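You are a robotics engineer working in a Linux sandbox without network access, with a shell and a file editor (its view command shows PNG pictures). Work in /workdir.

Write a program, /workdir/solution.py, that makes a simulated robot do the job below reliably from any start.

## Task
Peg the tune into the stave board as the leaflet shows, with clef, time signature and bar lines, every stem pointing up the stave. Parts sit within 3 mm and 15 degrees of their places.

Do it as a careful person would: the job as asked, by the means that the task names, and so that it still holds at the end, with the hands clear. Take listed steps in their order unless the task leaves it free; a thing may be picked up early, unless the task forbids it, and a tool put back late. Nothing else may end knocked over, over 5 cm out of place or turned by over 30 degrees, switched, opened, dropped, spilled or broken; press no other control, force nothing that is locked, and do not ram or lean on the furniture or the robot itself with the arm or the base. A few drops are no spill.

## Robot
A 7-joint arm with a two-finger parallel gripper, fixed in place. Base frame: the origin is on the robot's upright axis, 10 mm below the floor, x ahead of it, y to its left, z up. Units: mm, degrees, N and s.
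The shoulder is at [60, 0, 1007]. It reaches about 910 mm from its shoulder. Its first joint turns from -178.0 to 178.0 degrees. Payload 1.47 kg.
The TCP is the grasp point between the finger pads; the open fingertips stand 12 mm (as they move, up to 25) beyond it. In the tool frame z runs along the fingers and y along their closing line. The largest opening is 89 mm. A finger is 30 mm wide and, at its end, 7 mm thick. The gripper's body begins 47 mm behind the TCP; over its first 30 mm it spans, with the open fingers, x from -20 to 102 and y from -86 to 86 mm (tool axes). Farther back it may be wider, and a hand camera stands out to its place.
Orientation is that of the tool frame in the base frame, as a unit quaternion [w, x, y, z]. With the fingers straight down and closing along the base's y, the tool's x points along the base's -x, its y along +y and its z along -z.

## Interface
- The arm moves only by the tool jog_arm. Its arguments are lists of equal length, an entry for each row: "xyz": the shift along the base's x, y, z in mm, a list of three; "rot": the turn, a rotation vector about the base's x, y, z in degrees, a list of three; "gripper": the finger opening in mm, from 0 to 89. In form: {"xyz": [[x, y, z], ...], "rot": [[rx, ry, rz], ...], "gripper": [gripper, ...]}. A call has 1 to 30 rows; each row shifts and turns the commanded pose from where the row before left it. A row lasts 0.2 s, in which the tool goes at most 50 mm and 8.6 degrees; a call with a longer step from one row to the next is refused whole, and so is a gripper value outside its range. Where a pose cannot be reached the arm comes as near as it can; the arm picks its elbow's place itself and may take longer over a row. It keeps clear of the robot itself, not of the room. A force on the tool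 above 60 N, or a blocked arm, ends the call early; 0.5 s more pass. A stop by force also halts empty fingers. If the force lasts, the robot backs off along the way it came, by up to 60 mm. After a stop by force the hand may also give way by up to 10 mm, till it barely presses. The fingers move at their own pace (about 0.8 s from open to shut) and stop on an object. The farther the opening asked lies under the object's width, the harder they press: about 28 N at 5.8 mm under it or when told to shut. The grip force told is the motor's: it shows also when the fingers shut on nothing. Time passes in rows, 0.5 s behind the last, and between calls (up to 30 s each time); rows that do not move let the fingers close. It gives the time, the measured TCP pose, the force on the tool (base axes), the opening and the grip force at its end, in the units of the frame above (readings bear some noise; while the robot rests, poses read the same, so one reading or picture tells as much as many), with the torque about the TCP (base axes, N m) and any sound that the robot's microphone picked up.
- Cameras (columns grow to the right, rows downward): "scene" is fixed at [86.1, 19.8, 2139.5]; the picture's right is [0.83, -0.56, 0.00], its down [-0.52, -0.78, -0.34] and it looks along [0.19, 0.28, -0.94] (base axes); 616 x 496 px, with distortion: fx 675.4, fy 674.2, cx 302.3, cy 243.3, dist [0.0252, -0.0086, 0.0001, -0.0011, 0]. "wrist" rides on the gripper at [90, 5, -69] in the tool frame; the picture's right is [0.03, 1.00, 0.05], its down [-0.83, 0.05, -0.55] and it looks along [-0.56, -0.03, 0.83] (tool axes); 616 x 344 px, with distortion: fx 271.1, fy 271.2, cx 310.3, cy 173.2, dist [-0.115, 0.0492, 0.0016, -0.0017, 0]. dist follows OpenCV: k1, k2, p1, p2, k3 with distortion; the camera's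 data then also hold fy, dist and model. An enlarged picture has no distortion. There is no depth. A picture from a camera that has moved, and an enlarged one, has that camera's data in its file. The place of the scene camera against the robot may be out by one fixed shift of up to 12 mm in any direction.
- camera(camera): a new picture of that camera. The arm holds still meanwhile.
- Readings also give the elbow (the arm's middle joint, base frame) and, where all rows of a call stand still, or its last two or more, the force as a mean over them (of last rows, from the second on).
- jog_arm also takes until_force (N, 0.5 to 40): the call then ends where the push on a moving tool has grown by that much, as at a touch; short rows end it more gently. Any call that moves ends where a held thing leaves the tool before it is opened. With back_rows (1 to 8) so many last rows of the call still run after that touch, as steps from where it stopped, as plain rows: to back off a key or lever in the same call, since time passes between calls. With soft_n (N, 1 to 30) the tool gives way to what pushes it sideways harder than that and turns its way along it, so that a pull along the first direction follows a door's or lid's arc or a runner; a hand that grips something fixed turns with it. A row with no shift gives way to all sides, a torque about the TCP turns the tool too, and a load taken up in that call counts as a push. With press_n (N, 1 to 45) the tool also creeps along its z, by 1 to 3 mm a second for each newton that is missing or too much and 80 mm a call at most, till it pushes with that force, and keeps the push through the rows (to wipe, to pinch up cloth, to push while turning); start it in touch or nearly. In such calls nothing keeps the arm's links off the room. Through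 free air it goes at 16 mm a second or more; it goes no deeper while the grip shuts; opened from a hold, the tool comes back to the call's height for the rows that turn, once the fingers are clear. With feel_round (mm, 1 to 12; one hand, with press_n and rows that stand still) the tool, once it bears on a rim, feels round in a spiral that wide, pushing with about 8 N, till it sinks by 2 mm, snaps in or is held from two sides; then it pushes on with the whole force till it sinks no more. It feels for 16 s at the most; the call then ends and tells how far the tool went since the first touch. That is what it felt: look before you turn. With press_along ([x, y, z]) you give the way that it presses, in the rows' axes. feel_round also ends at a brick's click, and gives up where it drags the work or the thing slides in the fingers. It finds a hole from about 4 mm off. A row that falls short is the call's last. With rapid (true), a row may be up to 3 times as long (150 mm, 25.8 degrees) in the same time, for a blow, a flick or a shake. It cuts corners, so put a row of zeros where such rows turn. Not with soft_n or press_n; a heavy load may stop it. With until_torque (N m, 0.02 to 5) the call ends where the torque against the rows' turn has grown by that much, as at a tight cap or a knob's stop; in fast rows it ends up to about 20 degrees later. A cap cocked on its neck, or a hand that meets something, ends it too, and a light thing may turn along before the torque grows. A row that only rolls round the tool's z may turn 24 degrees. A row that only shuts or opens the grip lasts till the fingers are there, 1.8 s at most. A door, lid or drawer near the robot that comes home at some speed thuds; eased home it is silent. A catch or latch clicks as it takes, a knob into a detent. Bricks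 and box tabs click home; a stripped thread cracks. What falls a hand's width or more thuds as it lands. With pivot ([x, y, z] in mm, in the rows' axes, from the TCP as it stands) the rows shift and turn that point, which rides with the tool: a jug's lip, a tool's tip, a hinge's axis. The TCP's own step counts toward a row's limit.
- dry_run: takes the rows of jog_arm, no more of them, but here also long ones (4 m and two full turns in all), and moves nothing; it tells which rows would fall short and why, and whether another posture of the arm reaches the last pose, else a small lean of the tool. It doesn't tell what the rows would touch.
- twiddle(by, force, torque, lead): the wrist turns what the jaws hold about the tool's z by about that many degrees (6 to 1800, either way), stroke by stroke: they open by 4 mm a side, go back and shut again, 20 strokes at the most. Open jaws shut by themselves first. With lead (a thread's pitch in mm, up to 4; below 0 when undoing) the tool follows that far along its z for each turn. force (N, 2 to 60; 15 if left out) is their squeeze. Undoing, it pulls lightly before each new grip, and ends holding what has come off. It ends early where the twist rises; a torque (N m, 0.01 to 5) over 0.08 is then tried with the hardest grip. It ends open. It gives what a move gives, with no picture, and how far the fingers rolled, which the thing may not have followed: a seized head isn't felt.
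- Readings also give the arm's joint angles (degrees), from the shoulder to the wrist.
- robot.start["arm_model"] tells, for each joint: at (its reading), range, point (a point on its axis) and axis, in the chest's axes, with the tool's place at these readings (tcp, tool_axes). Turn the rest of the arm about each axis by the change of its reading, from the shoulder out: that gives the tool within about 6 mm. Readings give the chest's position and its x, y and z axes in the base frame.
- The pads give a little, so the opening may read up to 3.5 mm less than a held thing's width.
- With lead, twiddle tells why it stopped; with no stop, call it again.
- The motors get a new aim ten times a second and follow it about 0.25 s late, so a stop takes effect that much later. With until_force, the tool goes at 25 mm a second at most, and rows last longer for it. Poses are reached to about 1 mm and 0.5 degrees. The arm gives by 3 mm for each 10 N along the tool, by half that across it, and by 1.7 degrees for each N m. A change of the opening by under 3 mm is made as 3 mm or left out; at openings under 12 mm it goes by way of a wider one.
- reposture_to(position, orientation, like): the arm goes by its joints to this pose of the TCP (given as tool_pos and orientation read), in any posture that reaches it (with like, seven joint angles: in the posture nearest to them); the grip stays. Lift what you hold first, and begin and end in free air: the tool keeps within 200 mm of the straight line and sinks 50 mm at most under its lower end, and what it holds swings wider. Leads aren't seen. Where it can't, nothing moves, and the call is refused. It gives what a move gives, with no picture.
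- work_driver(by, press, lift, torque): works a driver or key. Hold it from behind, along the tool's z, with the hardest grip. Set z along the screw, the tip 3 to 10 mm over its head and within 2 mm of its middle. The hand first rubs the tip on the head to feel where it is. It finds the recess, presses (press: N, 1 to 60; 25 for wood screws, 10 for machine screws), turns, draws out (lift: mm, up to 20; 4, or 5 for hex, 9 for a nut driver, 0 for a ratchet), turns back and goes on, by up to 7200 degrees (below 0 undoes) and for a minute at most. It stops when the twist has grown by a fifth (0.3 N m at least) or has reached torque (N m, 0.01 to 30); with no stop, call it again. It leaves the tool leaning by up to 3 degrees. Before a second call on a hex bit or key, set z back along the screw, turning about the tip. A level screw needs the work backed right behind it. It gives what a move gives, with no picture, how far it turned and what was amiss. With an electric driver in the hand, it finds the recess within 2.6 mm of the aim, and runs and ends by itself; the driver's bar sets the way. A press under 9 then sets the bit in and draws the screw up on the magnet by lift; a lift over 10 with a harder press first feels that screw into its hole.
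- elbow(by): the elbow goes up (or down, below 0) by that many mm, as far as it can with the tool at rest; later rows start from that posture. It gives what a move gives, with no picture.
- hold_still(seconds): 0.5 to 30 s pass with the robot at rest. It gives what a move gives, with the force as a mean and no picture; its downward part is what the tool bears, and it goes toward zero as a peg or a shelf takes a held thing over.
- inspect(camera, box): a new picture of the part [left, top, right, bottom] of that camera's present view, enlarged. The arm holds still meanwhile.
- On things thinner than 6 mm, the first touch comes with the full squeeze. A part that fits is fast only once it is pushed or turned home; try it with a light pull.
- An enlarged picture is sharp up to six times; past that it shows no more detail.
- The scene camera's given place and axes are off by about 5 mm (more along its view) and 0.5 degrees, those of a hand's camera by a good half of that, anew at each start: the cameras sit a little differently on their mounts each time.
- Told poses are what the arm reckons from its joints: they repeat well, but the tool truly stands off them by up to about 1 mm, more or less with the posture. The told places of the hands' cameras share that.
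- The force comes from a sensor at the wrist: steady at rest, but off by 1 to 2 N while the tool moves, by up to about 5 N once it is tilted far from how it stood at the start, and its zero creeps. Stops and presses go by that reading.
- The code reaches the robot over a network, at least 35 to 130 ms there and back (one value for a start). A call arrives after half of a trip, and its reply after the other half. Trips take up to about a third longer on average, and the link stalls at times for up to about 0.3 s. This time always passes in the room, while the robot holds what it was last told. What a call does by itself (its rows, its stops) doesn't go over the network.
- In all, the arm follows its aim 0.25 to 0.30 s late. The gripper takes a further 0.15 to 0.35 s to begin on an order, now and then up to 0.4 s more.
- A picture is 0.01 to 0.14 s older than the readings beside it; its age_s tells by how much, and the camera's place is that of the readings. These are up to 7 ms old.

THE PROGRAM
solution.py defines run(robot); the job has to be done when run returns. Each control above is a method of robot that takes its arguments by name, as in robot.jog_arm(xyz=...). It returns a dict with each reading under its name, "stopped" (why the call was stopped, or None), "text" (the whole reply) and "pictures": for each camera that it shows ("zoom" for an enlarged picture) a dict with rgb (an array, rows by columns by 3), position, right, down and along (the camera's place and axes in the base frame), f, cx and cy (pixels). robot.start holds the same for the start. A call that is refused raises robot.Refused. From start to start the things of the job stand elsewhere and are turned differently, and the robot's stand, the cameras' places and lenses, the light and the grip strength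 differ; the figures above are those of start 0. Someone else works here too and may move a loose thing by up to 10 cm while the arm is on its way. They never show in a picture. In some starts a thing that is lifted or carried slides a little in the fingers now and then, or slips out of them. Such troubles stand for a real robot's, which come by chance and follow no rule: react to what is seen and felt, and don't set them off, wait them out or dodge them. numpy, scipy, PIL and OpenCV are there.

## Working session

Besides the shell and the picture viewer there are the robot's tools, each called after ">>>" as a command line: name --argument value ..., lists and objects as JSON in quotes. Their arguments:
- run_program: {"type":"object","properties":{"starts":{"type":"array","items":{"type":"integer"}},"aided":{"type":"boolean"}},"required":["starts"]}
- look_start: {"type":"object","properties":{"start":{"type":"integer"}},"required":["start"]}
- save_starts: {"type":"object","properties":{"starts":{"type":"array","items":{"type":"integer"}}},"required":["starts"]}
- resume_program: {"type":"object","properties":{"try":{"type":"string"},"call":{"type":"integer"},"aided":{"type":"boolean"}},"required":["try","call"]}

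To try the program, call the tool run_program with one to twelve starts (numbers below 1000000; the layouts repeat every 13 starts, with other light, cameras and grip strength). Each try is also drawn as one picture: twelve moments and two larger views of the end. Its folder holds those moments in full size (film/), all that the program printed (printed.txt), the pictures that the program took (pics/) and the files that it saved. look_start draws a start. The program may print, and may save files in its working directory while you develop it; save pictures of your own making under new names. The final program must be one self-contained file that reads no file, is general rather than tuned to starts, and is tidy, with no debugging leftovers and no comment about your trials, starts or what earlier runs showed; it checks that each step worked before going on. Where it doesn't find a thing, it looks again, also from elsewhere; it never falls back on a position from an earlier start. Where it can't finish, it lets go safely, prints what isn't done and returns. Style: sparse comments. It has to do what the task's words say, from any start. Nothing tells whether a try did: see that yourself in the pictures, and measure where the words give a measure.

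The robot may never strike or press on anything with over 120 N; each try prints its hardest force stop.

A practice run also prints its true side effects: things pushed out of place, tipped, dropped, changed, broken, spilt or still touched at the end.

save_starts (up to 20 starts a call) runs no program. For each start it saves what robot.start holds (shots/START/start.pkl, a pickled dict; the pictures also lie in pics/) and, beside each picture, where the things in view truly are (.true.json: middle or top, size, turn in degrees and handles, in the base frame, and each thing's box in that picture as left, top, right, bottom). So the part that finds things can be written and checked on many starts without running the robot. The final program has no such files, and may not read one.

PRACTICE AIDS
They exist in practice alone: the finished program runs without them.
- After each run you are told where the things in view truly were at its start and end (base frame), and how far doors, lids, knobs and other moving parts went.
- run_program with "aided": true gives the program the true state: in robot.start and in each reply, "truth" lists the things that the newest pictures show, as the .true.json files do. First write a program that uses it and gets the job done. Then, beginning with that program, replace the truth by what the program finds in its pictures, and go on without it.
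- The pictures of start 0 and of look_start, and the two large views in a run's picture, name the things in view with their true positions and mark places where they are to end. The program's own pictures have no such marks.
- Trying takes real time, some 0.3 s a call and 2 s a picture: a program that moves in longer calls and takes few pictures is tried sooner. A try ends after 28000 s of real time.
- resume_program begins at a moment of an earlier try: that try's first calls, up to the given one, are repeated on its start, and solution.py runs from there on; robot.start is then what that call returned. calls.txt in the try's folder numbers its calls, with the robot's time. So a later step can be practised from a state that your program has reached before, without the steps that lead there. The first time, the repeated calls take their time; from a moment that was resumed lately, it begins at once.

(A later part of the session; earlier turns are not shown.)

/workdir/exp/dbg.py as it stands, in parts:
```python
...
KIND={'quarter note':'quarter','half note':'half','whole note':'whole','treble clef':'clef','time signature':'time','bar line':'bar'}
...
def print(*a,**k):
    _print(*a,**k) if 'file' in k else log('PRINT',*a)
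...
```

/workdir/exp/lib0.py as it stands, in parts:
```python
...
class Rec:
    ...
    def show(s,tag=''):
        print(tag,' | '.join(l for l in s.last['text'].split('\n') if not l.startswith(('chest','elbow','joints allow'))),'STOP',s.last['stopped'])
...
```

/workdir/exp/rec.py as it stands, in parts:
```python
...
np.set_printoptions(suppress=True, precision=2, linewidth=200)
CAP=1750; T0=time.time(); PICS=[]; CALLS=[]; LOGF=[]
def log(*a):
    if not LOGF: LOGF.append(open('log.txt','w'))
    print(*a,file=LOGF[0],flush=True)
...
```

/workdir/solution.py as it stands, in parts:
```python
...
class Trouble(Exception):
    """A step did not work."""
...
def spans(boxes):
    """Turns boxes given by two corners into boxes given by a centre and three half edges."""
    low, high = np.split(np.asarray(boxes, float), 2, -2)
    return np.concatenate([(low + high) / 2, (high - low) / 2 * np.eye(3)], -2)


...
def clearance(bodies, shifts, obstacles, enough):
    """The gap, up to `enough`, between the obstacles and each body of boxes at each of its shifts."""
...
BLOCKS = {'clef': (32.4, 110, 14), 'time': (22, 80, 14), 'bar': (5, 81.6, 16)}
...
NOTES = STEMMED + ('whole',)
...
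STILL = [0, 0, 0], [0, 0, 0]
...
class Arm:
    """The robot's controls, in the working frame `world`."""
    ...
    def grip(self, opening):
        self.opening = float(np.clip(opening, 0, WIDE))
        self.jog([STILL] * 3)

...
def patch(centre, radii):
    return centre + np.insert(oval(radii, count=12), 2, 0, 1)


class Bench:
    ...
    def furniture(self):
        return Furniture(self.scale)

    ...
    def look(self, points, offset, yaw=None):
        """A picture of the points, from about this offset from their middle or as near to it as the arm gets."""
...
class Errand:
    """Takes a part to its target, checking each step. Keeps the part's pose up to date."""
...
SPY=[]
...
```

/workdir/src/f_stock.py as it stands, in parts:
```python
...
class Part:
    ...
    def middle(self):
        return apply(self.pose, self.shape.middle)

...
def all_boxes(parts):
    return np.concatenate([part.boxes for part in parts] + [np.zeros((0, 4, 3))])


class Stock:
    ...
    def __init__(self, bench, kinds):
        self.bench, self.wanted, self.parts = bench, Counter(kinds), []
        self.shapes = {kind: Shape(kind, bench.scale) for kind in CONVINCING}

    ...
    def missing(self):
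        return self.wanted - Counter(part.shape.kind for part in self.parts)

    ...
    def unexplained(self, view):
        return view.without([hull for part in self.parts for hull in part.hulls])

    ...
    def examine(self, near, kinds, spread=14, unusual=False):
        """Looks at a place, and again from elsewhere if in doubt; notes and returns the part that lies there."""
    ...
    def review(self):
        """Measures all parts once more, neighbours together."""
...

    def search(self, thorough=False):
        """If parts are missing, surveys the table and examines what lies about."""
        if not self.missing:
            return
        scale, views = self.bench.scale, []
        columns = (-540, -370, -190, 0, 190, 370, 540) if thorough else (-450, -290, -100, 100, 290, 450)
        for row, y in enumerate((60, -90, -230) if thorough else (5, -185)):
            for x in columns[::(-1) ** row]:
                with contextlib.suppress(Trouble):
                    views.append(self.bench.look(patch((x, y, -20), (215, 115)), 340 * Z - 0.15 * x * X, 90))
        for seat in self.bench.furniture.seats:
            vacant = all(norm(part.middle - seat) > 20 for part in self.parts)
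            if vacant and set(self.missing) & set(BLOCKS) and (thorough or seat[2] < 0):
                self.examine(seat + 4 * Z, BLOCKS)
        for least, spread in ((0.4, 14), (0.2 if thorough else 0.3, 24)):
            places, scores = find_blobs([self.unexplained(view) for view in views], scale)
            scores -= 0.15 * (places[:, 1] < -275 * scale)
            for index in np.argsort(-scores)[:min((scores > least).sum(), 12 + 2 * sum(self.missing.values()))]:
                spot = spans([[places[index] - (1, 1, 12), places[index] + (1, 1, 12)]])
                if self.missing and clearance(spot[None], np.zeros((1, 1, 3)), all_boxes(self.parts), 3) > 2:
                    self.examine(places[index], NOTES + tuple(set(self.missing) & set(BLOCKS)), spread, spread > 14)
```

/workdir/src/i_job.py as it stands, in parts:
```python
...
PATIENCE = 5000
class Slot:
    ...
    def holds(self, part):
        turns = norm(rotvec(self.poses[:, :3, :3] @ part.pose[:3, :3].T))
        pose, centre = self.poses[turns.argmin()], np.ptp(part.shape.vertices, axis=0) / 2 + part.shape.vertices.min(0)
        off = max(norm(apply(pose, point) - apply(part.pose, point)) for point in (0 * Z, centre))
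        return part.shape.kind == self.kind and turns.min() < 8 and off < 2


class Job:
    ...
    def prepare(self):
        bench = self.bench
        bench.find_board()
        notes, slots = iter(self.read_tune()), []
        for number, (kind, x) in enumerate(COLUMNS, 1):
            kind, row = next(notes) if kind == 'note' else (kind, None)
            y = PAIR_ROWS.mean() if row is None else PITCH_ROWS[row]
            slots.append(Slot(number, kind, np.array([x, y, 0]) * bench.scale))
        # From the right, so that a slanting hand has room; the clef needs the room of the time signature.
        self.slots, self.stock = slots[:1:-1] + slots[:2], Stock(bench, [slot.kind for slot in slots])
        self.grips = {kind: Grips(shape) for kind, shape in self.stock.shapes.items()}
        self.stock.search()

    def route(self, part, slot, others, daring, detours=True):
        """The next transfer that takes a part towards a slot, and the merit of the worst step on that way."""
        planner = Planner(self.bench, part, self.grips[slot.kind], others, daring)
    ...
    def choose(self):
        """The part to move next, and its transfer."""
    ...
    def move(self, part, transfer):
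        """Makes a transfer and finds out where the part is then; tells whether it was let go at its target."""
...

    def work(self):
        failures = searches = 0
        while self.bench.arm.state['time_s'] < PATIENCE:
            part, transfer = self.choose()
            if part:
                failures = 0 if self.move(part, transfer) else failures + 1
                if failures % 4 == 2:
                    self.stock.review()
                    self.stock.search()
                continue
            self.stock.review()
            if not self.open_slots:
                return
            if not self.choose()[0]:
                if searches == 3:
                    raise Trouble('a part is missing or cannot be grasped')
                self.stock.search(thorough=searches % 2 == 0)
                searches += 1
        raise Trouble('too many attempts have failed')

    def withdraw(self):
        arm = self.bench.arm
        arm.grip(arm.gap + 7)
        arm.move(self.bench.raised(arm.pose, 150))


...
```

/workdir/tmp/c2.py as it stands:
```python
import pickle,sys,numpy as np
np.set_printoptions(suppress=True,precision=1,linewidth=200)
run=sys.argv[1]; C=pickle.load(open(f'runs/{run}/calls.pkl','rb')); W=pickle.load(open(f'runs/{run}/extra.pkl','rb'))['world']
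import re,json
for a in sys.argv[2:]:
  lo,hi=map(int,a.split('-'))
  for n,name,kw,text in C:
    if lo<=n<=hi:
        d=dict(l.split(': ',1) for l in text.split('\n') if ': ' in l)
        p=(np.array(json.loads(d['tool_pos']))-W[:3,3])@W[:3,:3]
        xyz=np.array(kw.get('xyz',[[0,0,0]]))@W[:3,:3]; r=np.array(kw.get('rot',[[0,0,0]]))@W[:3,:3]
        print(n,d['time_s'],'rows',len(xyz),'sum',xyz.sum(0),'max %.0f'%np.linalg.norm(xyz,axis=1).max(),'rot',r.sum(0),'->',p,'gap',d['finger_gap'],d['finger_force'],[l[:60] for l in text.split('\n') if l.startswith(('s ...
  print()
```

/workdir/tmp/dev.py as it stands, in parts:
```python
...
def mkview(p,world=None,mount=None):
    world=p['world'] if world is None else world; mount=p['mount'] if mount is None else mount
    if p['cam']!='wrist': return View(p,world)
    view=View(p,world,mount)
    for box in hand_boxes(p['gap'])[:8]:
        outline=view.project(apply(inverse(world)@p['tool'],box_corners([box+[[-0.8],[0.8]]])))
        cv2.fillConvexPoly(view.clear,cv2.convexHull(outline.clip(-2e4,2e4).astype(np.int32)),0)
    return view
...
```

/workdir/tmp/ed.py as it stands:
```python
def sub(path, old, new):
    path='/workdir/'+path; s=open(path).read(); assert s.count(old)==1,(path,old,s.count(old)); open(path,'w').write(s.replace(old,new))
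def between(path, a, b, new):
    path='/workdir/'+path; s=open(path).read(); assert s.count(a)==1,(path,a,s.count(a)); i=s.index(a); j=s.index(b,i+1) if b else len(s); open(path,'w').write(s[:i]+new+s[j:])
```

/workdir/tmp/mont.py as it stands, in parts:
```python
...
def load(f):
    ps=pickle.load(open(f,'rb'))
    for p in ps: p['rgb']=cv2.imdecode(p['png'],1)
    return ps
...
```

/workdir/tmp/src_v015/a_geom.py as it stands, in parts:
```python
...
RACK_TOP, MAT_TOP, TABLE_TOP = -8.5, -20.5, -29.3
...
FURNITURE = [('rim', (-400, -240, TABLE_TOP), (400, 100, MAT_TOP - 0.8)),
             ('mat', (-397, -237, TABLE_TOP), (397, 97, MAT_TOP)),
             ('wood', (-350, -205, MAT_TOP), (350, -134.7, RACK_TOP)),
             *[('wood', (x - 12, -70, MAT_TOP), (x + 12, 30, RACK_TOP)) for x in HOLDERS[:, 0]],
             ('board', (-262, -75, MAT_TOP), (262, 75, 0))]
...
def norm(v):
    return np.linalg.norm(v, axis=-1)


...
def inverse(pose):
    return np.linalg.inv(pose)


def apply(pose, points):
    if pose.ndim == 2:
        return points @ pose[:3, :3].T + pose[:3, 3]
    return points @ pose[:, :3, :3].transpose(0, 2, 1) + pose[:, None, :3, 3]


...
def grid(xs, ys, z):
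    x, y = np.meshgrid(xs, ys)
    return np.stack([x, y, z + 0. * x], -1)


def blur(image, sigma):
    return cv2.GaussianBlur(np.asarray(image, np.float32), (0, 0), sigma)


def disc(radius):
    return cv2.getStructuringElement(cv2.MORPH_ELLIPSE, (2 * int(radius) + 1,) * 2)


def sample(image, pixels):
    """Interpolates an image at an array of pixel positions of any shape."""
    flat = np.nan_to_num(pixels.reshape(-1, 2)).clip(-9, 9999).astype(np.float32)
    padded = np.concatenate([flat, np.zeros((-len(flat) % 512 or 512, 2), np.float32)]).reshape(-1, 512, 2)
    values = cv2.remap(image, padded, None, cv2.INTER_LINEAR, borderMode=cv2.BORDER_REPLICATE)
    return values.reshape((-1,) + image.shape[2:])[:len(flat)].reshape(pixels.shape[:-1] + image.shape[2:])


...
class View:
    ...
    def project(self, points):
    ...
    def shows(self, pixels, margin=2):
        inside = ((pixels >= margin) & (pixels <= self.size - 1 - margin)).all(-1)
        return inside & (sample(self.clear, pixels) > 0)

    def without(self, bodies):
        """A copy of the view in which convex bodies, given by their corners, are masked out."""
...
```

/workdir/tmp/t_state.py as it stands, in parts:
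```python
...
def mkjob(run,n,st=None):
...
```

```bash
cd /workdir && cat > tmp/e.py <<'E'
exec(open('/workdir/tmp/ed.py').read())
between('src/c_tray.py',"def find_blobs(views, scale):",None,'''def top_view(view, points):
    pixels = view.project(points)
    return np.where(view.shows(pixels)[..., None], sample(blur(view.log, 1.2), pixels), np.nan)


def backgrounds(plan, earlier):
    """What a top view would show without parts: an earlier one, or else the run of its rows and its columns."""
    if earlier is not None:
        earlier = earlier + np.nanmedian(plan - earlier, (0, 1))
        yield from (np.roll(earlier, shift, (0, 1)) for shift in ((0, 0), (0, 1), (1, 0), (0, -1), (-1, 0)))
        return
    for axis in (0, 1):
        padded = np.pad(plan, [(24 * (axis == k),) * 2 for k in range(3)], constant_values=np.nan)
        around = np.sort(np.lib.stride_tricks.sliding_window_view(padded, 49, axis)[..., ::2])
        yield np.take_along_axis(around, np.isfinite(around).sum(-1, keepdims=True) // 2, -1)[..., 0]


def find_blobs(pairs, scale):
    """Places where something may lie, with scores, from views each paired with an earlier view or with None."""
    points = grid(np.arange(-640., 640, 2), np.arange(-340., 150, 2), MAT_TOP + 8)
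    points[(np.abs(points) < np.array(FURNITURE[-1][2]) * scale)[..., :2].all(-1), 2] = 7
    maps = np.full((len(pairs) + 2,) + points.shape[:2], -1, np.float32)
    for (view, earlier), scores in zip(pairs, maps):
        for window in ndimage.find_objects(view.shows(view.project(points)).astype(int)):
            plan = top_view(view, points[window])
            odd = np.min([np.abs(plan - background).mean(2)
                          for background in backgrounds(plan, earlier and top_view(earlier, points[window]))], 0)
            level = cv2.dilate(blur(np.minimum(np.nan_to_num(odd) / (0.25 if earlier else 0.45), 1), 2.5), disc(2))
            scores[window] = np.where(np.isfinite(odd), level, -1)
    second, best = np.sort(maps, 0)[-2:]
    scores = blur(np.where(second < 0, 0.6 * best, np.sqrt(np.abs(best * second))).clip(0), 1.5)
    scores -= 0.15 * (points[..., 1] < -275 * scale)
    peaks = (scores == cv2.dilate(scores, disc(8))) & (scores > 0.08)
    order = np.argsort(-scores[peaks])
    return points[peaks][order], scores[peaks][order]
''')
E
python3 tmp/e.py; grep -n "searched" runs/01[45]*/log.txt | grep -v ":[0-9]\{1,2\}:searched" | cut -c1-120; cat > tmp/t_chg.py <<'E'
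exec(open('/workdir/tmp/t_state.py').read().split("if __name__")[0])
for run in sys.argv[1:]:
    ps=pickle.load(open(f'runs/{run}/pics.pkl','rb')); E=pickle.load(open(f'runs/{run}/extra.pkl','rb'))
    groups=[]
    for a,p in zip([None]+ps,ps):
        if p['tag']=='search':
            if a['tag']!='search': groups.append([])
            groups[-1].append(p)
    def views(g,parts):
        out=[]
        for p in g: p['rgb']=cv2.imdecode(p['png'],1); out.append(mkview(p).without([h for q in parts for h in q.hulls]))
        return out
    j=mkjob(run,E['states'][0][0]); first=views(groups[0],j.stock.parts)
    for g in groups[1:]:
        if len(g)!=len(first): continue
        j=mkjob(run,g[0]['n']); W=g[0]['world']
        T={tuple(t['centre']):t for p in g for t in p['truth'] if t['name'] in KIND}; C=apply(inverse(W),np.array(list(T)))
        cen=lambda p:apply(p.pose,(p.shape.vertices.min(0)+p.shape.vertices.max(0))/2)
        parts=[p for p in j.stock.parts if norm(C-cen(p)).min()<4]
        lost=[(t['name'],c.round(),t['tilt']) for t,c in zip(T.values(),C) if min(norm(cen(p)-c) for p in parts)>4]
        V=views(g,parts); print(run,g[0]['n'],'lost',lost)
        for pairs in (list(zip(V,first)),[(v,None) for v in V]):
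            pl,sc=find_blobs(pairs,j.bench.scale); print('   ',*['(%d,%d)%.2f'%(*a[:2],b) for a,b in zip(pl[:7],sc)])
E
python3 tmp/t_chg.py 015_start17 015_start10 015_start7 014_start3 014_start10
```

```text
runs/014_start10/log.txt:112:searched (array([ 322.17, -176.02,   65.94]),) {} missing {'quarter': 1} t 854.4
runs/014_start10/log.txt:159:searched (array([  39.66, -141.53,   65.5 ]),) {} missing {'quarter': 1} t 1171.9
runs/014_start6/log.txt:175:searched (array([-142.27, -151.94,   60.4 ]),) {} missing {} t 1217.5
runs/015_start10/log.txt:214:searched () {} missing {} t 1501.3
runs/015_start17/log.txt:116:searched () {} missing {'bar': 1} t 1213.5
runs/015_start45/log.txt:124:searched () {} missing {'time': 1, 'quarter': 3, 'bar': 2, 'whole': 1} t 600.1
runs/015_start45/log.txt:226:searched () {'thorough': True} missing {} t 1531.0
runs/015_start45/log.txt:284:searched () {} missing {} t 1707.3
runs/015_start7/log.txt:183:searched () {'thorough': True} missing {} t 1379.6
runs/015_start7/log.txt:210:searched () {'thorough': False} missing {} t 1630.7
runs/015_start7/log.txt:215:searched () {'thorough': True} missing {} t 1698.8
015_start17 398 lost [('bar line', array([-341.,  -20.,   -9.]), 139)]
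    (-346,-46)0.81 (-346,8)0.81 (-346,-20)0.81 (54,-10)0.58 (206,-8)0.56 (176,-26)0.55 (180,-6)0.52
    (-346,-66)0.60 (-270,-68)0.58 (-306,-70)0.48 (-346,26)0.47 (-182,-118)0.41 (364,-66)0.40 (-302,82)0.38
015_start10 729 lost []
    (312,-56)0.56 (-406,-90)0.56 (-344,-94)0.53 (114,-236)0.47 (-292,-12)0.47 (314,22)0.46 (-372,-62)0.45
    (286,-66)0.58 (-246,-60)0.51 (-288,-64)0.42 (286,22)0.40 (340,-70)0.38 (246,-66)0.31 (-328,-62)0.30Traceback (most recent call last):
  File "/workdir/tmp/t_chg.py", line 17, in <module>
    T={tuple(t['centre']):t for p in g for t in p['truth'] if t['name'] in KIND}; C=apply(inverse(W),np.array(list(T)))
                                                                                    ~~~~~^^^^^^^^^^^^^^^^^^^^^^^^^^^^^^
  File "<string>", line 92, in apply
ValueError: matmul: Input operand 1 has a mismatch in its core dimension 0, with gufunc signature (n?,k),(k,m?)->(n?,m?) (size 3 is different from 0)
```

```bash
cd /workdir && sed -n 205,214p runs/015_start10/log.txt | cut -c1-170; grep -n "exam\|searched" runs/014_start6/log.txt | tail -8 | cut -c1-170; python3 - <<'E'
exec(open('/workdir/tmp/ed.py').read())
between('tmp/t_chg.py',"        T={tuple","        V=views","""        k=mkjob(run,min([s[0] for s in E['states'] if s[0]>g[-1]['n']] or [9999]))
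        parts=[p for p in j.stock.parts if min(norm(q.middle-p.middle) for q in k.stock.parts)<3]
        lost=[(q.shape.kind,q.middle.round()) for q in k.stock.parts if min(norm(q.middle-p.middle) for p in parts)>3]
""")
sub('src/c_tray.py',"np.minimum(np.nan_to_num(odd) / (0.25 if earlier else 0.45), 1)","np.clip((np.nan_to_num(odd) - 0.15 * bool(earlier)) / 0.45, 0, 1)")
E
python3 tmp/t_chg.py 015_start17 015_start10 015_start7 014_start6 014_start10
```

```text
  see  #705 0.85 [ 0.3 -0.5  0. ] [ 0  0 -1] gap 20.8  ok
CHOOSE #705 t1410 open1 qu(-311,-235,-19) t90 y-158 u-179 mv0 LAY m-0.2 w24.1 phi-37 15>14 sh0.0 x-292,-180 6s
  see  #708 0.83 [-0.1 -0.5 -0. ] [0 0 0] gap 30.7  ok
   #712 jog_ 1429.3 {'until_force': 25} [-305.27 -239.55   18.91] F [-0.1 -0.1 -0.7] gap 20.1 0.1 [78, 26, 16, 125, -40, 20, 58]  stopped in row 5: the held thing left th
  TROUBLE travel #713 the part has left the fingers
PRINT Another go at a quarter note: the part has left the fingers.
 board #721 [-0.14  0.21] 0.02
 exam #727 [-293 -188    6] --1.00 --1.00 -> None 7s
 exam #759 [-306 -234  -12] qu+0.15 -> qu(-309,-234,-19) t90 y-155 u-180 ok 3s
searched () {} missing {} t 1501.3
29:searched () {} missing {} t 411.2
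155: exam #569 [-237    5    6] cl+0.12 -> cl(-237,5,7) t1 y1 u166 ok 3s
166: exam #601 [-206    5    7] ti+0.16 -> ti(-206,5,7) t0 y-0 u159 ok 2s
173: exam #623 [-142 -152    6] --1.00 --1.00 -> None 8s
174: exam #641 [ -52 -122  -12] qu+0.18 -> qu(-52,-116,-12) t180 y-99 u-157 ok 3s
175:searched (array([-142.27, -151.94,   60.4 ]),) {} missing {} t 1217.5
184: exam #670 [  20 -178    2] qu+0.20 -> qu(17,-176,-1) t90 y-16 u132 ok 3s
193: exam #699 [-343 -150    0] qu+0.19 -> qu(-344,-154,1) t91 y179 u-180 ok 3s
015_start17 398 lost []
    (-348,-40)0.57 (-348,6)0.56 (50,-24)0.15 (202,-26)0.13 (180,-8)0.12 (114,-10)0.11 (146,-24)0.10
    (-346,-66)0.60 (-270,-68)0.58 (-306,-70)0.48 (-346,26)0.47 (-182,-118)0.41 (364,-66)0.40 (-302,82)0.38
015_start10 729 lost []
    (292,-76)0.27 (312,-42)0.24 (-404,-88)0.11
    (286,-66)0.58 (-246,-60)0.51 (-288,-64)0.42 (286,22)0.40 (340,-70)0.38 (246,-66)0.31 (-328,-62)0.30
015_start7 184 lost [('whole', array([-446.,   -3.,  -20.]))]
    (-444,-4)0.47
    (-442,-4)0.68 (342,-60)0.65 (340,20)0.63 (292,-76)0.48 (-410,-128)0.48 (-342,-68)0.40 (-252,-66)0.35
```

```bash
cd /workdir && cat > tmp/e.py <<'E'
exec(open('/workdir/tmp/ed.py').read())
between('src/f_stock.py',"    def search(self, thorough=False):",None,'''    def survey(self, thorough):
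        """Views of the whole table, by the places that they show."""
        views = {}
        columns = (-540, -370, -190, 0, 190, 370, 540) if thorough else (-450, -290, -100, 100, 290, 450)
        for row, y in enumerate((60, -90, -230) if thorough else (5, -185)):
            for x in columns[::(-1) ** row]:
                with contextlib.suppress(Trouble):
                    views[x, y] = self.bench.look(patch((x, y, -20), (215, 115)), 340 * Z - 0.15 * x * X, 90)
        return views

    def visit(self, pairs, least, spread):
        """Examines the places where the views show something that is not accounted for."""
        places, scores = find_blobs([(self.unexplained(view), earlier) for view, earlier in pairs], self.bench.scale)
        for place in places[scores > least][:12 + 2 * sum(self.missing.values())]:
            spot = spans([[place - (1, 1, 12), place + (1, 1, 12)]])
            if self.missing and clearance(spot[None], np.zeros((1, 1, 3)), all_boxes(self.parts), 3) > 2:
                self.examine(place, NOTES + tuple(set(self.missing) & set(BLOCKS)), spread, spread > 14)

    def search(self, thorough=False):
        """Looks for missing parts where the table has changed, at the blocks' seats and wherever something lies."""
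        if not self.missing:
            return
        views = self.survey(thorough)
        self.visit([(view, self.earlier[key]) for key, view in views.items() if key in self.earlier], 0.2, 24)
        for seat in self.bench.furniture.seats:
            vacant = all(norm(part.middle - seat) > 20 for part in self.parts)
            if vacant and set(self.missing) & set(BLOCKS) and (thorough or seat[2] < 0):
                self.examine(seat + 4 * Z, BLOCKS, 14, thorough)
        for least, spread in ((0.4, 14), (0.2 if thorough else 0.3, 24)):
            self.visit([(view, None) for view in views.values()], least, spread)
        if not self.missing:
            self.earlier = {key: self.unexplained(view) for key, view in views.items() if not thorough} or self.earlier
''')
sub('src/f_stock.py',"self.bench, self.wanted, self.parts = bench, Counter(kinds), []","self.bench, self.wanted, self.parts, self.earlier = bench, Counter(kinds), [], {}")
sub('src/f_stock.py',"""        if not self.missing:
            self.earlier = {key: self.unexplained(view) for key, view in views.items() if not thorough} or self.earlier
""","""        if not self.missing and not thorough:
            self.earlier = {key: self.unexplained(view) for key, view in views.items()}
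""")
between('src/i_job.py',"    def work(self):","    def withdraw",'''    def work(self):
        stock, failures, searches, reviewed = self.stock, 0, 0, False
        while self.bench.arm.state['time_s'] < PATIENCE:
            part, transfer = self.choose()
            if part:
                failures, reviewed = 0 if self.move(part, transfer) else failures + 1, False
                if failures % 4 == 2:
                    stock.review()
                    stock.search()
            elif not reviewed:
                stock.review()
                reviewed = True
            elif not self.open_slots:
                return
            elif stock.missing and searches < 4:
                stock.search(thorough=searches % 2 == 1)
                searches += 1
            else:
                raise Trouble('a part is missing' if stock.missing else 'a part cannot be grasped')
        raise Trouble('too many attempts have failed')

''')
sub('src/i_job.py',"""        self.stock.search()

    def route""","""        self.stock.search()
        self.stock.search(thorough=True)

    def route""")
E
python3 tmp/e.py && sh mk.sh; cat > exp/inject.py <<'E'

# ======== practice only: open the fingers in mid-carry, to exercise the recovery
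import random
RNG=random.Random(); DROPS=Counter(); LIMIT={'bar':4,'clef':2,'time':2}; CAP=3600
Job.open_slots=property(lambda j:[s for s in j.slots if s.kind in LIMIT and not any(s.holds(p) for p in j.stock.parts)])
CUR=[None]; _erun=Errand.run
def _r(e): CUR[0]=e; return _erun(e)
Errand.run=_r
_jog=Arm.jog
def jog(a,rows,**o):
    e=CUR[0]
    if e and e.held is not None and SPY[0].tag=='travel' and not o and len(rows)>3 and DROPS[e.part.shape.kind]<LIMIT[e.part.shape.kind] and e.transfer.into_board:
        kind=e.part.shape.kind
        fresh=e.origin[2,2]>.99
        if fresh or (kind!='bar' and RNG.random()<.5):
            DROPS[kind]+=1; k=RNG.randrange(0,max(1,min(len(rows)-3,24))); sh,tu=zip(*(rows+[STILL]*4)[:k+4])
            log('INJECT',kind,k,len(rows))
            a.state=a.robot.jog_arm(xyz=list(sh),rot=list(tu),gripper=[float(a.opening)]*k+[float(min(89,e.transfer.width+12))]*4)
            a.grip(a.opening); return False
    return _jog(a,rows,**o)
Arm.jog=jog
E
sed -i 's/CAP=1750/CAP=2800/' exp/rec.py; sh mk.sh; cat exp/inject.py >> solution.py; python3 -c "import solution"
```

```text
lint ok
lint ok
```

>>> run_program --starts '[0,1,2,8,9,12]' --aided true

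```text
start 0: the program ran to its end; ended at 2265 s after 1115 calls; force stops 0; side effects: none; picture: runs/016_start0/film.png
truly, at the start (base frame, mm): quarter note middle [118.0, 586.0, 753.0], turned -37.0 degrees; quarter note middle [-13.0, 672.0, 739.0], turned 10.0 degrees; quarter note middle [283.0, 369.0, 747.0], turned -5.0 degrees; quarter note middle [146.0, 491.0, 747.0], turned 11.0 degrees; half note middle [547.0, 294.0, 747.0], turned 134.0 degrees; half note middle [214.0, 430.0, 742.0], turned 158.0 degrees; quarter note middle [245.0, 564.0, 752.0], turned -165.0 degrees; quarter note middle [292.0, 523.0, 748.0], turned -101.0 degrees; quarter note middle [704.0, 202.0, 739.0], turned -108.0 degrees; quarter note middle [623.0, 146.0, 752.0], turned 123.0 degrees; whole note middle [53.0, 555.0, 742.0], turned -101.0 degrees; treble clef middle [658.0, 322.0, 752.0], turned -42.0 degrees; time signature middle [135.0, 791.0, 741.0], turned -28.0 degrees; bar line middle [201.0, 728.0, 753.0], turned 138.0 degrees; bar line middle [227.0, 704.0, 753.0], turned 139.0 degrees; bar line middle [697.0, 287.0, 753.0], turned 138.0 degrees
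truly, at the end (base frame, mm): quarter note middle [118.0, 586.0, 753.0], turned -37.0 degrees; quarter note middle [-13.0, 672.0, 739.0], turned 10.0 degrees; quarter note middle [283.0, 369.0, 747.0], turned -5.0 degrees; quarter note middle [146.0, 491.0, 747.0], turned 11.0 degrees; half note middle [547.0, 294.0, 747.0], turned 134.0 degrees; half note middle [214.0, 430.0, 742.0], turned 158.0 degrees; quarter note middle [245.0, 565.0, 752.0], turned -165.0 degrees; quarter note middle [293.0, 523.0, 748.0], turned -101.0 degrees; quarter note middle [704.0, 202.0, 739.0], turned -108.0 degrees; quarter note middle [623.0, 146.0, 752.0], turned 123.0 degrees; whole note middle [53.0, 555.0, 742.0], turned -101.0 degrees; treble clef middle [278.0, 692.0, 760.0], turned -42.0 degrees; time signature middle [301.0, 671.0, 760.0], turned -42.0 degrees; bar line middle [416.0, 569.0, 761.0], turned -42.0 degrees; bar line middle [480.0, 512.0, 761.0], turned -42.0 degrees; bar line middle [589.0, 415.0, 761.0], turned -42.0 degrees

start 1: the program ran to its end; ended at 1829 s after 968 calls; force stops 0; side effects: none; picture: runs/016_start1/film.png
truly, at the start (base frame, mm): quarter note middle [221.0, 678.0, 740.0], turned -149.0 degrees; quarter note middle [247.0, 252.0, 741.0], turned 3.0 degrees; quarter note middle [47.0, 489.0, 744.0], turned -178.0 degrees; quarter note middle [482.0, 220.0, 740.0], turned -59.0 degrees; half note middle [448.0, 16.0, 732.0], turned 31.0 degrees; half note middle [144.0, 417.0, 745.0], turned -42.0 degrees; quarter note middle [325.0, 206.0, 745.0], turned 10.0 degrees; quarter note middle [384.0, 130.0, 744.0], turned -7.0 degrees; quarter note middle [386.0, 77.0, 732.0], turned -71.0 degrees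; quarter note middle [538.0, -28.0, 740.0], turned 99.0 degrees; whole note middle [140.0, 655.0, 735.0], turned 122.0 degrees; treble clef middle [625.0, 153.0, 745.0], turned 130.0 degrees; time signature middle [160.0, 550.0, 743.0], turned -160.0 degrees; bar line middle [226.0, 604.0, 746.0], turned 131.0 degrees; bar line middle [249.0, 577.0, 746.0], turned 131.0 degrees; bar line middle [659.0, 114.0, 746.0], turned 131.0 degrees
truly, at the end (base frame, mm): quarter note middle [221.0, 678.0, 740.0], turned -149.0 degrees; quarter note middle [247.0, 252.0, 741.0], turned 3.0 degrees; quarter note middle [47.0, 490.0, 744.0], turned -178.0 degrees; quarter note middle [482.0, 220.0, 740.0], turned -59.0 degrees; half note middle [448.0, 16.0, 732.0], turned 31.0 degrees; half note middle [144.0, 417.0, 745.0], turned -41.0 degrees; quarter note middle [326.0, 206.0, 745.0], turned 11.0 degrees; quarter note middle [384.0, 130.0, 744.0], turned -7.0 degrees; quarter note middle [386.0, 77.0, 732.0], turned -71.0 degrees; quarter note middle [538.0, -28.0, 740.0], turned 99.0 degrees; whole note middle [140.0, 655.0, 735.0], turned 122.0 degrees; treble clef middle [297.0, 559.0, 752.0], turned -48.0 degrees; time signature middle [317.0, 536.0, 752.0], turned -48.0 degrees; bar line middle [568.0, 252.0, 753.0], turned 131.0 degrees; bar line middle [417.0, 422.0, 753.0], turned 131.0 degrees; bar line middle [473.0, 360.0, 753.0], turned 132.0 degrees

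start 2: the program ran to its end; ended at 3088 s after 1545 calls; force stops 0; side effects: none; picture: runs/016_start2/film.png
truly, at the start (base frame, mm): quarter note middle [236.0, 603.0, 738.0], turned -41.0 degrees; quarter note middle [403.0, 181.0, 738.0], turned -62.0 degrees; quarter note middle [121.0, 507.0, 742.0], turned -157.0 degrees; quarter note middle [456.0, 39.0, 729.0], turned -28.0 degrees; half note middle [826.0, 92.0, 730.0], turned 135.0 degrees; half note middle [184.0, 426.0, 738.0], turned -3.0 degrees; quarter note middle [344.0, 416.0, 743.0], turned 153.0 degrees; quarter note middle [765.0, 4.0, 729.0], turned 174.0 degrees; quarter note middle [533.0, 159.0, 743.0], turned 109.0 degrees; quarter note middle [589.0, -25.0, 743.0], turned 4.0 degrees; whole note middle [122.0, 546.0, 742.0], turned -121.0 degrees; treble clef middle [702.0, 117.0, 743.0], turned 128.0 degrees; time signature middle [380.0, 670.0, 741.0], turned -77.0 degrees; bar line middle [316.0, 609.0, 744.0], turned 128.0 degrees; bar line middle [339.0, 580.0, 744.0], turned 128.0 degrees; bar line middle [736.0, 74.0, 744.0], turned -14.0 degrees
truly, at the end (base frame, mm): quarter note middle [236.0, 603.0, 738.0], turned -41.0 degrees; quarter note middle [403.0, 181.0, 738.0], turned -62.0 degrees; quarter note middle [121.0, 507.0, 742.0], turned -157.0 degrees; quarter note middle [456.0, 39.0, 729.0], turned -28.0 degrees; half note middle [826.0, 92.0, 730.0], turned 135.0 degrees; half note middle [184.0, 427.0, 738.0], turned -3.0 degrees; quarter note middle [344.0, 416.0, 743.0], turned 153.0 degrees; quarter note middle [765.0, 4.0, 729.0], turned 174.0 degrees; quarter note middle [533.0, 159.0, 743.0], turned 109.0 degrees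; quarter note middle [589.0, -25.0, 743.0], turned 5.0 degrees; whole note middle [122.0, 546.0, 742.0], turned -121.0 degrees; treble clef middle [388.0, 559.0, 751.0], turned -52.0 degrees; time signature middle [407.0, 533.0, 751.0], turned -51.0 degrees; bar line middle [558.0, 341.0, 752.0], turned 128.0 degrees; bar line middle [650.0, 223.0, 752.0], turned -52.0 degrees; bar line middle [504.0, 410.0, 752.0], turned -52.0 degrees

start 8: the program ran to its end; ended at 3604 s after 1489 calls; force stops 0; side effects: none; picture: runs/016_start8/film.png
truly, at the start (base frame, mm): quarter note middle [80.0, 546.0, 739.0], turned -147.0 degrees; quarter note middle [297.0, 417.0, 733.0], turned -26.0 degrees; quarter note middle [283.0, 333.0, 744.0], turned -42.0 degrees; quarter note middle [329.0, 193.0, 731.0], turned 56.0 degrees; half note middle [637.0, 64.0, 731.0], turned 153.0 degrees; half note middle [243.0, 677.0, 739.0], turned 157.0 degrees; quarter note middle [145.0, 315.0, 730.0], turned 109.0 degrees; quarter note middle [485.0, 224.0, 733.0], turned -52.0 degrees; quarter note middle [394.0, 149.0, 734.0], turned 19.0 degrees; quarter note middle [545.0, 154.0, 744.0], turned 103.0 degrees; whole note middle [116.0, 375.0, 734.0], turned 69.0 degrees; treble clef middle [642.0, 205.0, 743.0], turned 138.0 degrees; time signature middle [145.0, 702.0, 733.0], turned -79.0 degrees; bar line middle [190.0, 605.0, 744.0], turned 138.0 degrees; bar line middle [217.0, 582.0, 744.0], turned 138.0 degrees; bar line middle [681.0, 170.0, 744.0], turned 138.0 degrees
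truly, at the end (base frame, mm): quarter note middle [80.0, 546.0, 739.0], turned -147.0 degrees; quarter note middle [297.0, 417.0, 733.0], turned -26.0 degrees; quarter note middle [283.0, 333.0, 744.0], turned -42.0 degrees; quarter note middle [329.0, 193.0, 731.0], turned 56.0 degrees; half note middle [637.0, 64.0, 731.0], turned 153.0 degrees; half note middle [243.0, 677.0, 739.0], turned 157.0 degrees; quarter note middle [145.0, 315.0, 730.0], turned 109.0 degrees; quarter note middle [485.0, 224.0, 733.0], turned -52.0 degrees; quarter note middle [394.0, 149.0, 734.0], turned 19.0 degrees; quarter note middle [545.0, 155.0, 744.0], turned 104.0 degrees; whole note middle [116.0, 375.0, 734.0], turned 69.0 degrees; treble clef middle [267.0, 569.0, 751.0], turned -42.0 degrees; time signature middle [290.0, 549.0, 751.0], turned -42.0 degrees; bar line middle [574.0, 297.0, 752.0], turned 139.0 degrees; bar line middle [446.0, 407.0, 752.0], turned -34.0 degrees; bar line middle [639.0, 245.0, 733.0], turned -46.0 degrees
RuntimeError('dev cap')

start 9: the program ran to its end; ended at 2999 s after 1413 calls; force stops 0; side effects: none; picture: runs/016_start9/film.png
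truly, at the start (base frame, mm): quarter note middle [-18.0, 517.0, 736.0], turned 39.0 degrees; quarter note middle [-18.0, 615.0, 730.0], turned 3.0 degrees; quarter note middle [233.0, 242.0, 730.0], turned 156.0 degrees; quarter note middle [75.0, 396.0, 733.0], turned 36.0 degrees; half note middle [439.0, 234.0, 742.0], turned 142.0 degrees; half note middle [122.0, 510.0, 739.0], turned -38.0 degrees; quarter note middle [145.0, 328.0, 731.0], turned 60.0 degrees; quarter note middle [428.0, 57.0, 724.0], turned 121.0 degrees; quarter note middle [571.0, 74.0, 733.0], turned -13.0 degrees; quarter note middle [327.0, 131.0, 730.0], turned 145.0 degrees; whole note middle [11.0, 546.0, 742.0], turned 44.0 degrees; treble clef middle [586.0, 213.0, 743.0], turned 138.0 degrees; time signature middle [75.0, 684.0, 733.0], turned 77.0 degrees; bar line middle [149.0, 606.0, 744.0], turned 138.0 degrees; bar line middle [174.0, 583.0, 744.0], turned 138.0 degrees; bar line middle [627.0, 156.0, 742.0], turned 140.0 degrees
truly, at the end (base frame, mm): quarter note middle [-25.0, 519.0, 729.0], turned 89.0 degrees; quarter note middle [-18.0, 615.0, 730.0], turned 3.0 degrees; quarter note middle [233.0, 242.0, 730.0], turned 156.0 degrees; quarter note middle [75.0, 396.0, 733.0], turned 36.0 degrees; half note middle [439.0, 234.0, 742.0], turned 142.0 degrees; half note middle [122.0, 510.0, 739.0], turned -38.0 degrees; quarter note middle [145.0, 328.0, 731.0], turned 60.0 degrees; quarter note middle [428.0, 57.0, 724.0], turned 121.0 degrees; quarter note middle [571.0, 74.0, 733.0], turned -13.0 degrees; quarter note middle [327.0, 131.0, 730.0], turned 145.0 degrees; whole note middle [11.0, 546.0, 742.0], turned 44.0 degrees; treble clef middle [223.0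, 570.0, 750.0], turned -42.0 degrees; time signature middle [245.0, 551.0, 750.0], turned -42.0 degrees; bar line middle [521.0, 303.0, 751.0], turned 138.0 degrees; bar line middle [355.0, 452.0, 751.0], turned 138.0 degrees; bar line middle [416.0, 397.0, 751.0], turned -42.0 degrees

start 12: the program ran to its end; ended at 2002 s after 983 calls; force stops 0; side effects: none; picture: runs/016_start12/film.png
truly, at the start (base frame, mm): quarter note middle [299.0, 701.0, 736.0], turned -131.0 degrees; quarter note middle [126.0, 461.0, 736.0], turned 136.0 degrees; quarter note middle [282.0, 450.0, 741.0], turned 102.0 degrees; quarter note middle [347.0, 328.0, 742.0], turned -44.0 degrees; half note middle [518.0, 268.0, 736.0], turned -52.0 degrees; half note middle [174.0, 767.0, 731.0], turned 156.0 degrees; quarter note middle [380.0, 222.0, 736.0], turned -17.0 degrees; quarter note middle [246.0, 353.0, 741.0], turned -5.0 degrees; quarter note middle [656.0, 26.0, 727.0], turned 162.0 degrees; quarter note middle [820.0, 190.0, 731.0], turned -56.0 degrees; whole note middle [302.0, 294.0, 740.0], turned -83.0 degrees; treble clef middle [669.0, 222.0, 741.0], turned 136.0 degrees; time signature middle [69.0, 554.0, 740.0], turned -152.0 degrees; bar line middle [236.0, 650.0, 740.0], turned 134.0 degrees; bar line middle [246.0, 631.0, 742.0], turned 136.0 degrees; bar line middle [708.0, 184.0, 742.0], turned 106.0 degrees
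truly, at the end (base frame, mm): quarter note middle [299.0, 701.0, 736.0], turned -131.0 degrees; quarter note middle [126.0, 461.0, 736.0], turned 136.0 degrees; quarter note middle [282.0, 451.0, 741.0], turned 102.0 degrees; quarter note middle [347.0, 328.0, 742.0], turned -44.0 degrees; half note middle [518.0, 268.0, 736.0], turned -52.0 degrees; half note middle [174.0, 767.0, 731.0], turned 156.0 degrees; quarter note middle [380.0, 222.0, 736.0], turned -28.0 degrees; quarter note middle [246.0, 353.0, 741.0], turned -5.0 degrees; quarter note middle [656.0, 26.0, 727.0], turned 162.0 degrees; quarter note middle [820.0, 190.0, 731.0], turned -56.0 degrees; whole note middle [302.0, 294.0, 740.0], turned -83.0 degrees; treble clef middle [297.0, 615.0, 749.0], turned -44.0 degrees; time signature middle [320.0, 594.0, 749.0], turned -44.0 degrees; bar line middle [433.0, 484.0, 750.0], turned 136.0 degrees; bar line middle [495.0, 424.0, 750.0], turned -44.0 degrees; bar line middle [603.0, 320.0, 750.0], turned -44.0 degrees
```

```bash
cd /workdir; cat > tmp/inj.py <<'E'
import re,sys
for st in sys.argv[2:]:
    T=open(f'/workdir/runs/{sys.argv[1]}_start{st}/log.txt').read().split('CHOOSE '); print('==',st,re.findall('searched.*',T[0]))
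    for t in T[1:]:
        L=t.split('\n'); out=[]; none=0
        for l in L[1:]:
            l=l.strip()
            if l.startswith('INJECT'): out.append('DROP')
            elif l.startswith('TROUBLE') and not 'left the' in l or l.startswith('TROUBLE') and 'DROP' not in out: out.append('!'+l.split(' ',2)[2])
            elif l.startswith('exam'):
                if '-> None' in l: none+=1
                if '!!T' in l: out.append(l[5:])
            elif l.startswith('searched'): out.append('S'+re.search('missing ({.*})',l)[1])
        print(re.sub(r' (open\d+|u-?\d+|\d+s$|x-?\d+,-?\d+|t\d\d\d+(?= o))','',L[0]),'|',*out,'none%d'%none if none else '')
E
python3 tmp/inj.py 016 8 9
```

```text
== 8 ['searched () {} missing {} t 470.0', "searched () {'thorough': True} missing {} t 470.0"]
#212 ba(346,-19,-0) t1 y-0 mv0 SEAT m10.4 w4.7 phi0 0>0 sh0.0 | DROP S{'bar': 1} none15
#352 ba(-274,-19,-0) t1 y-0 mv0 SEAT m10.4 w4.7 phi0 0>0 sh0.0 | DROP S{'bar': 1} S{'bar': 1} none32
#740 ba(-309,-19,0) t1 y-0 mv0 SEAT m10.4 w4.7 phi0 0>0 sh0.0 | DROP 
#773 cl(294,-19,-2) t0 y-180 mv0 SEAT m9.4 w30.8 phi0 0>0 sh0.0 | DROP S{'bar': 1} none21
#998 cl(8,-14,16) t18 y-69 mv0 SEAT m8.7 w30.8 phi0 -18>-4 sh0.0 | 
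#1021 ti(-407,23,-12) t1 y-38 mv0 SEAT m9.5 w76.0 phi90 5>4 sh0.0 | DROP S{} none10
#1166 ti(-282,14,3) t90 y-137 mv0 LAY m10.8 w13.3 phi-45 0>0 sh0.0 | 
#1188 ti(-259,-162,3) t90 y180 mv1 SEAT m6.0 w76.0 phi90 -40>50 sh1.8 | 
#1211 ba(26,-6,2) t92 y8 mv0 LAY m4.4 w15.2 phi135 2>0 sh0.0 | !#1218 the fingers did not shut on the part 
#1232 ba(146,-5,2) t89 y-6 mv1 LAY m1.7 w15.2 phi135 -1>-1 sh0.0 | 
#1247 ba(80,-161,-5) t88 y-0 mv2 SEAT m1.4 w77.5 phi-90 -28>59 sh0.0 | 
#1264 ba(19,-7,2) t91 y8 mv1 LAY m4.1 w77.5 phi-90 -1>0 sh0.0 | !#1270 the fingers did not shut on the part 
#1284 ba(19,-2,2) t90 y8 mv2 LAY m4.1 w77.5 phi90 0>0 sh0.0 | !#1290 the fingers did not shut on the part none7
== 9 ['searched () {} missing {} t 425.4', "searched () {'thorough': True} missing {} t 425.4"]
#183 ba(355,-33,-2) t0 y2 mv0 SEAT m10.3 w4.6 phi0 0>0 sh0.0 | DROP S{} none2
#255 ba(355,-33,-2) t0 y3 mv0 SEAT m10.2 w4.6 phi0 0>0 sh0.0 | DROP S{} S{} none4
#424 ba(355,-33,-2) t1 y4 mv0 SEAT m10.1 w4.6 phi0 0>0 sh0.0 | DROP S{} none5
#517 ba(-267,-18,-0) t0 y0 mv0 SEAT m10.3 w4.6 phi0 0>0 sh0.0 | DROP S{} none1
#571 ba(-302,-18,-0) t1 y-180 mv0 SEAT m10.3 w4.6 phi180 0>0 sh0.0 | 
#588 cl(286,-19,-1) t0 y180 mv0 SEAT m9.1 w30.0 phi0 -4>-4 sh0.0 | DROP S{} none1
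#650 cl(-7,-3,17) t5 y-75 mv0 SEAT m10.2 w30.0 phi0 4>0 sh0.0 | DROP S{} S{} none1
#808 cl(-88,-4,14) t90 y-41 mv0 LAY m9.1 w13.0 phi135 0>-54 sh0.0 | 
#831 cl(70,-157,6) t36 y0 mv1 SEAT m5.7 w30.0 phi0 -35>0 sh0.0 | 
#858 ti(-408,-10,-12) t0 y119 mv0 SEAT m9.8 w74.0 phi-90 0>0 sh0.0 | DROP 
#887 ti(-279,-11,2) t90 y-137 mv1 LAY m6.8 w13.0 phi-45 0>0 sh0.0 | 
#909 ti(-80,-158,3) t89 y180 mv2 SEAT m5.2 w74.0 phi-90 54>-34 sh2.1 | DROP 
#939 ti(-127,-109,-1) t91 y4 mv3 LAY m10.4 w13.0 phi135 -12>0 sh0.0 | 
#960 ti(-35,-157,2) t90 y-0 mv4 SEAT m5.0 w74.0 phi90 64>-24 sh2.5 | !#975 the arm did not get to its goal 
#993 ti(-37,-158,2) t90 y-0 mv5 SEAT m3.3 w74.0 phi90 50>-39 sh0.0 | 
#1024 ba(17,-3,2) t90 y8 mv0 LAY m5.1 w14.8 phi135 0>0 sh0.0 | !#1030 the fingers did not shut on the part 
#1050 ba(9,-3,3) t87 y7 mv1 LAY m-0.0 w75.5 phi-90 -2>-2 sh0.0 | !#1059 the fingers did not shut on the part S{} none8
#1256 ba(310,-29,-13) t121 y-175 mv0 LAY m2.1 w75.5 phi-90 31>0 sh0.9 | 
#1272 ba(249,-157,-5) t92 y0 mv1 SEAT m0.2 w75.5 phi90 -26>65 sh0.0 | 
#1287 ba(8,4,2) t90 y8 mv2 LAY m3.9 w75.5 phi90 0>0 sh0.0 | 
#1303 ba(-79,-157,-5) t92 y179 mv3 SEAT m0.5 w75.5 phi-90 -26>65 sh0.0 | 
#1321 None None | 
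#1411 None None | 
```

```bash
cd /workdir && grep -A9 -E "CHOOSE #(1211|1264|1284) " runs/016_start8/log.txt | cut -c1-150; python3 tmp/c2.py 016_start8 1214-1219 1267-1271; grep -A22 "CHOOSE #212 " runs/016_start8/log.txt | cut -c1-150
```

```text
CHOOSE #1211 t3070 open3 ba(26,-6,2) t92 y8 u180 mv0 LAY m4.4 w15.2 phi135 2>0 sh0.0 x73,-161 9s
  see  #1214 0.85 [-2.1 -0.1  0.3] [ 0 -1  1] gap 22.3  ok
  TROUBLE take #1218 the fingers did not shut on the part
PRINT Another go at a bar line: the fingers did not shut on the part.
 board #1226 [-0.02 -0.01] 0.02
 exam #1232 [24 -7  2] ba+0.12 -> ba(19,-7,2) t91 y8 u180 ok 2s
CHOOSE #1232 t3112 open3 ba(146,-5,2) t89 y-6 u-180 mv1 LAY m1.7 w15.2 phi135 -1>-1 sh0.0 x73,-161 9s
  see  #1235 0.83 [0.1 0.2 0.1] [0 0 0] gap 22.3  ok
  seeH #1242 0.76 [-0.1 -0.   0.1] [-1  0  0] gap 15.1  ok
  low h-0.2 F [ 0.8 -1.   0.5]
--
CHOOSE #1264 t3178 open2 ba(19,-7,2) t91 y8 u180 mv1 LAY m4.1 w77.5 phi-90 -1>0 sh0.0 x73,-161 5s
  see  #1267 0.89 [0.3 0.2 0.4] [ 0 -2  0] gap 83.9  ok
  TROUBLE take #1270 the fingers did not shut on the part
PRINT Another go at a bar line: the fingers did not shut on the part.
 board #1278 [0.05 0.07] -0.01
 exam #1284 [19 -7  3] ba+0.10 -> ba(19,-2,2) t90 y8 u-180 ok 2s
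CHOOSE #1284 t3216 open2 ba(19,-2,2) t90 y8 u-180 mv2 LAY m4.1 w77.5 phi90 0>0 sh0.0 x73,-161 5s
  see  #1287 0.85 [ 0.4 -0.2  0.2] [0 2 0] gap 85.0  ok
   #1290 jog_ 3233.4  [18.87 -0.27 22.43] F [ 0.8 -1.4  1.2] gap 71.3 0.4 [26, 34, 22, 107, -18, 41, -89]  stopped in row 2: the held thing left the t
  TROUBLE take #1290 the fingers did not shut on the part
PRINT Another go at a bar line: the fingers did not shut on the part.
 board #1298 [0.04 0.01] -0.02
 exam #1304 [19 -2  3] ba+0.11 -> ba(18,3,2) t91 y8 u180 ok 2s
 board #1310 [-0.05  0.07] -0.01
   #1333 elbo 3300.6 {'by': 39.28} [-221.82 -338.52  101.63] F [ 0.3 -0.8  0.7] gap 88.9 0.0 [12, 32, 110, 152, -67, 84, 108] ['out of reach, approach
 exam #1412 [270   9 -17] ba-0.11 ba-0.10 ba-0.01 ba-0.01 -> None 10s
1215 3089.7 rows 6 sum [ -2.4   0.  -26.7] max 4 rot [ 0.1 -0.3  0.1] -> [24.8 -8.4 31.5] gap 22.3 0.1 []
1216 3090.8 rows 3 sum [ 0.2  0.2 -3.2] max 2 rot [-0.4  0.4  0.2] -> [25.9 -7.2 27.9] gap 22.3 0.0 []
1217 3091.8 rows 2 sum [-0.3 -0.4  0.1] max 0 rot [-0.  -0.2 -0.3] -> [25.3 -8.3 27.7] gap 22.3 0.1 []
1218 3093.3 rows 3 sum [0. 0. 0.] max 0 rot [0. 0. 0.] -> [25.5 -8.1 29.6] gap 8.6 0.1 []
1219 3094.9 rows 3 sum [0. 0. 0.] max 0 rot [0. 0. 0.] -> [25.8 -8.  29.5] gap 21.6 0.1 []

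1268 3190.0 rows 6 sum [ -0.2   0.1 -26.7] max 4 rot [ 0.1 -0.1 -0.1] -> [19.8 -7.  22.2] gap 83.9 0.1 []
1269 3191.2 rows 3 sum [-0.2  0.1 -3.2] max 2 rot [ 0.1 -0.1 -0.1] -> [19.8 -7.  18.9] gap 83.9 0.1 []
1270 3193.0 rows 3 sum [0. 0. 0.] max 0 rot [0. 0. 0.] -> [20.1 -5.3 21.8] gap 71.6 1.3 []
1271 3195.4 rows 3 sum [0. 0. 0.] max 0 rot [0. 0. 0.] -> [20.1 -5.6 22.1] gap 83.9 0.1 []

CHOOSE #212 t470 open5 ba(346,-19,-0) t1 y-0 u4 mv0 SEAT m10.4 w4.7 phi0 0>0 sh0.0 x181,4 1s
  see  #215 0.89 [-0.1  0.2 -0.1] [ 0 -1  0] gap 11.9  ok
INJECT bar 3 8
  TROUBLE travel #222 the part has left the fingers
PRINT Another go at a bar line: the part has left the fingers.
 board #230 [0.06 0.03] 0.02
 exam #236 [182   5  14] --1.00 --1.00 -> None 5s
 exam #267 [276  42 -12] --1.00 --1.00 -> None 12s
 exam #273 [-347  -19   -4] ba-0.15 -> None 5s
 exam #279 [347 -19  -4] ba-0.16 -> None 5s
 exam #285 [-348  -70  -12] --1.00 -> None 4s
 exam #291 [ 262 -118  -12] --1.00 -> None 4s
 exam #297 [-348  -70  -12] ba-0.14 ba-0.13 -> None 12s
 exam #303 [ 262 -118  -12] --1.00 --1.00 -> None 12s
 exam #310 [ 156 -116  -12] --1.00 --1.00 -> None 12s
 exam #316 [346  22 -12] ba-0.16 --1.00 -> None 12s
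 exam #322 [256 -20 -12] --1.00 --1.00 -> None 12s
 exam #328 [-364 -168  -12] --1.00 --1.00 -> None 12s
 exam #340 [  92 -260  -12] ba-0.07 ba-0.09 --1.00 --1.00 -> None 20s
 exam #346 [304 -76 -12] --1.00 --1.00 -> None 11s
 exam #352 [246 -64   7] --1.00 --1.00 -> None 12s
searched () {} missing {'bar': 1} t 851.8
CHOOSE #352 t852 open5 ba(-274,-19,-0) t1 y-0 u177 mv0 SEAT m10.4 w4.7 phi0 0>0 sh0.0 x181,4 1s
```

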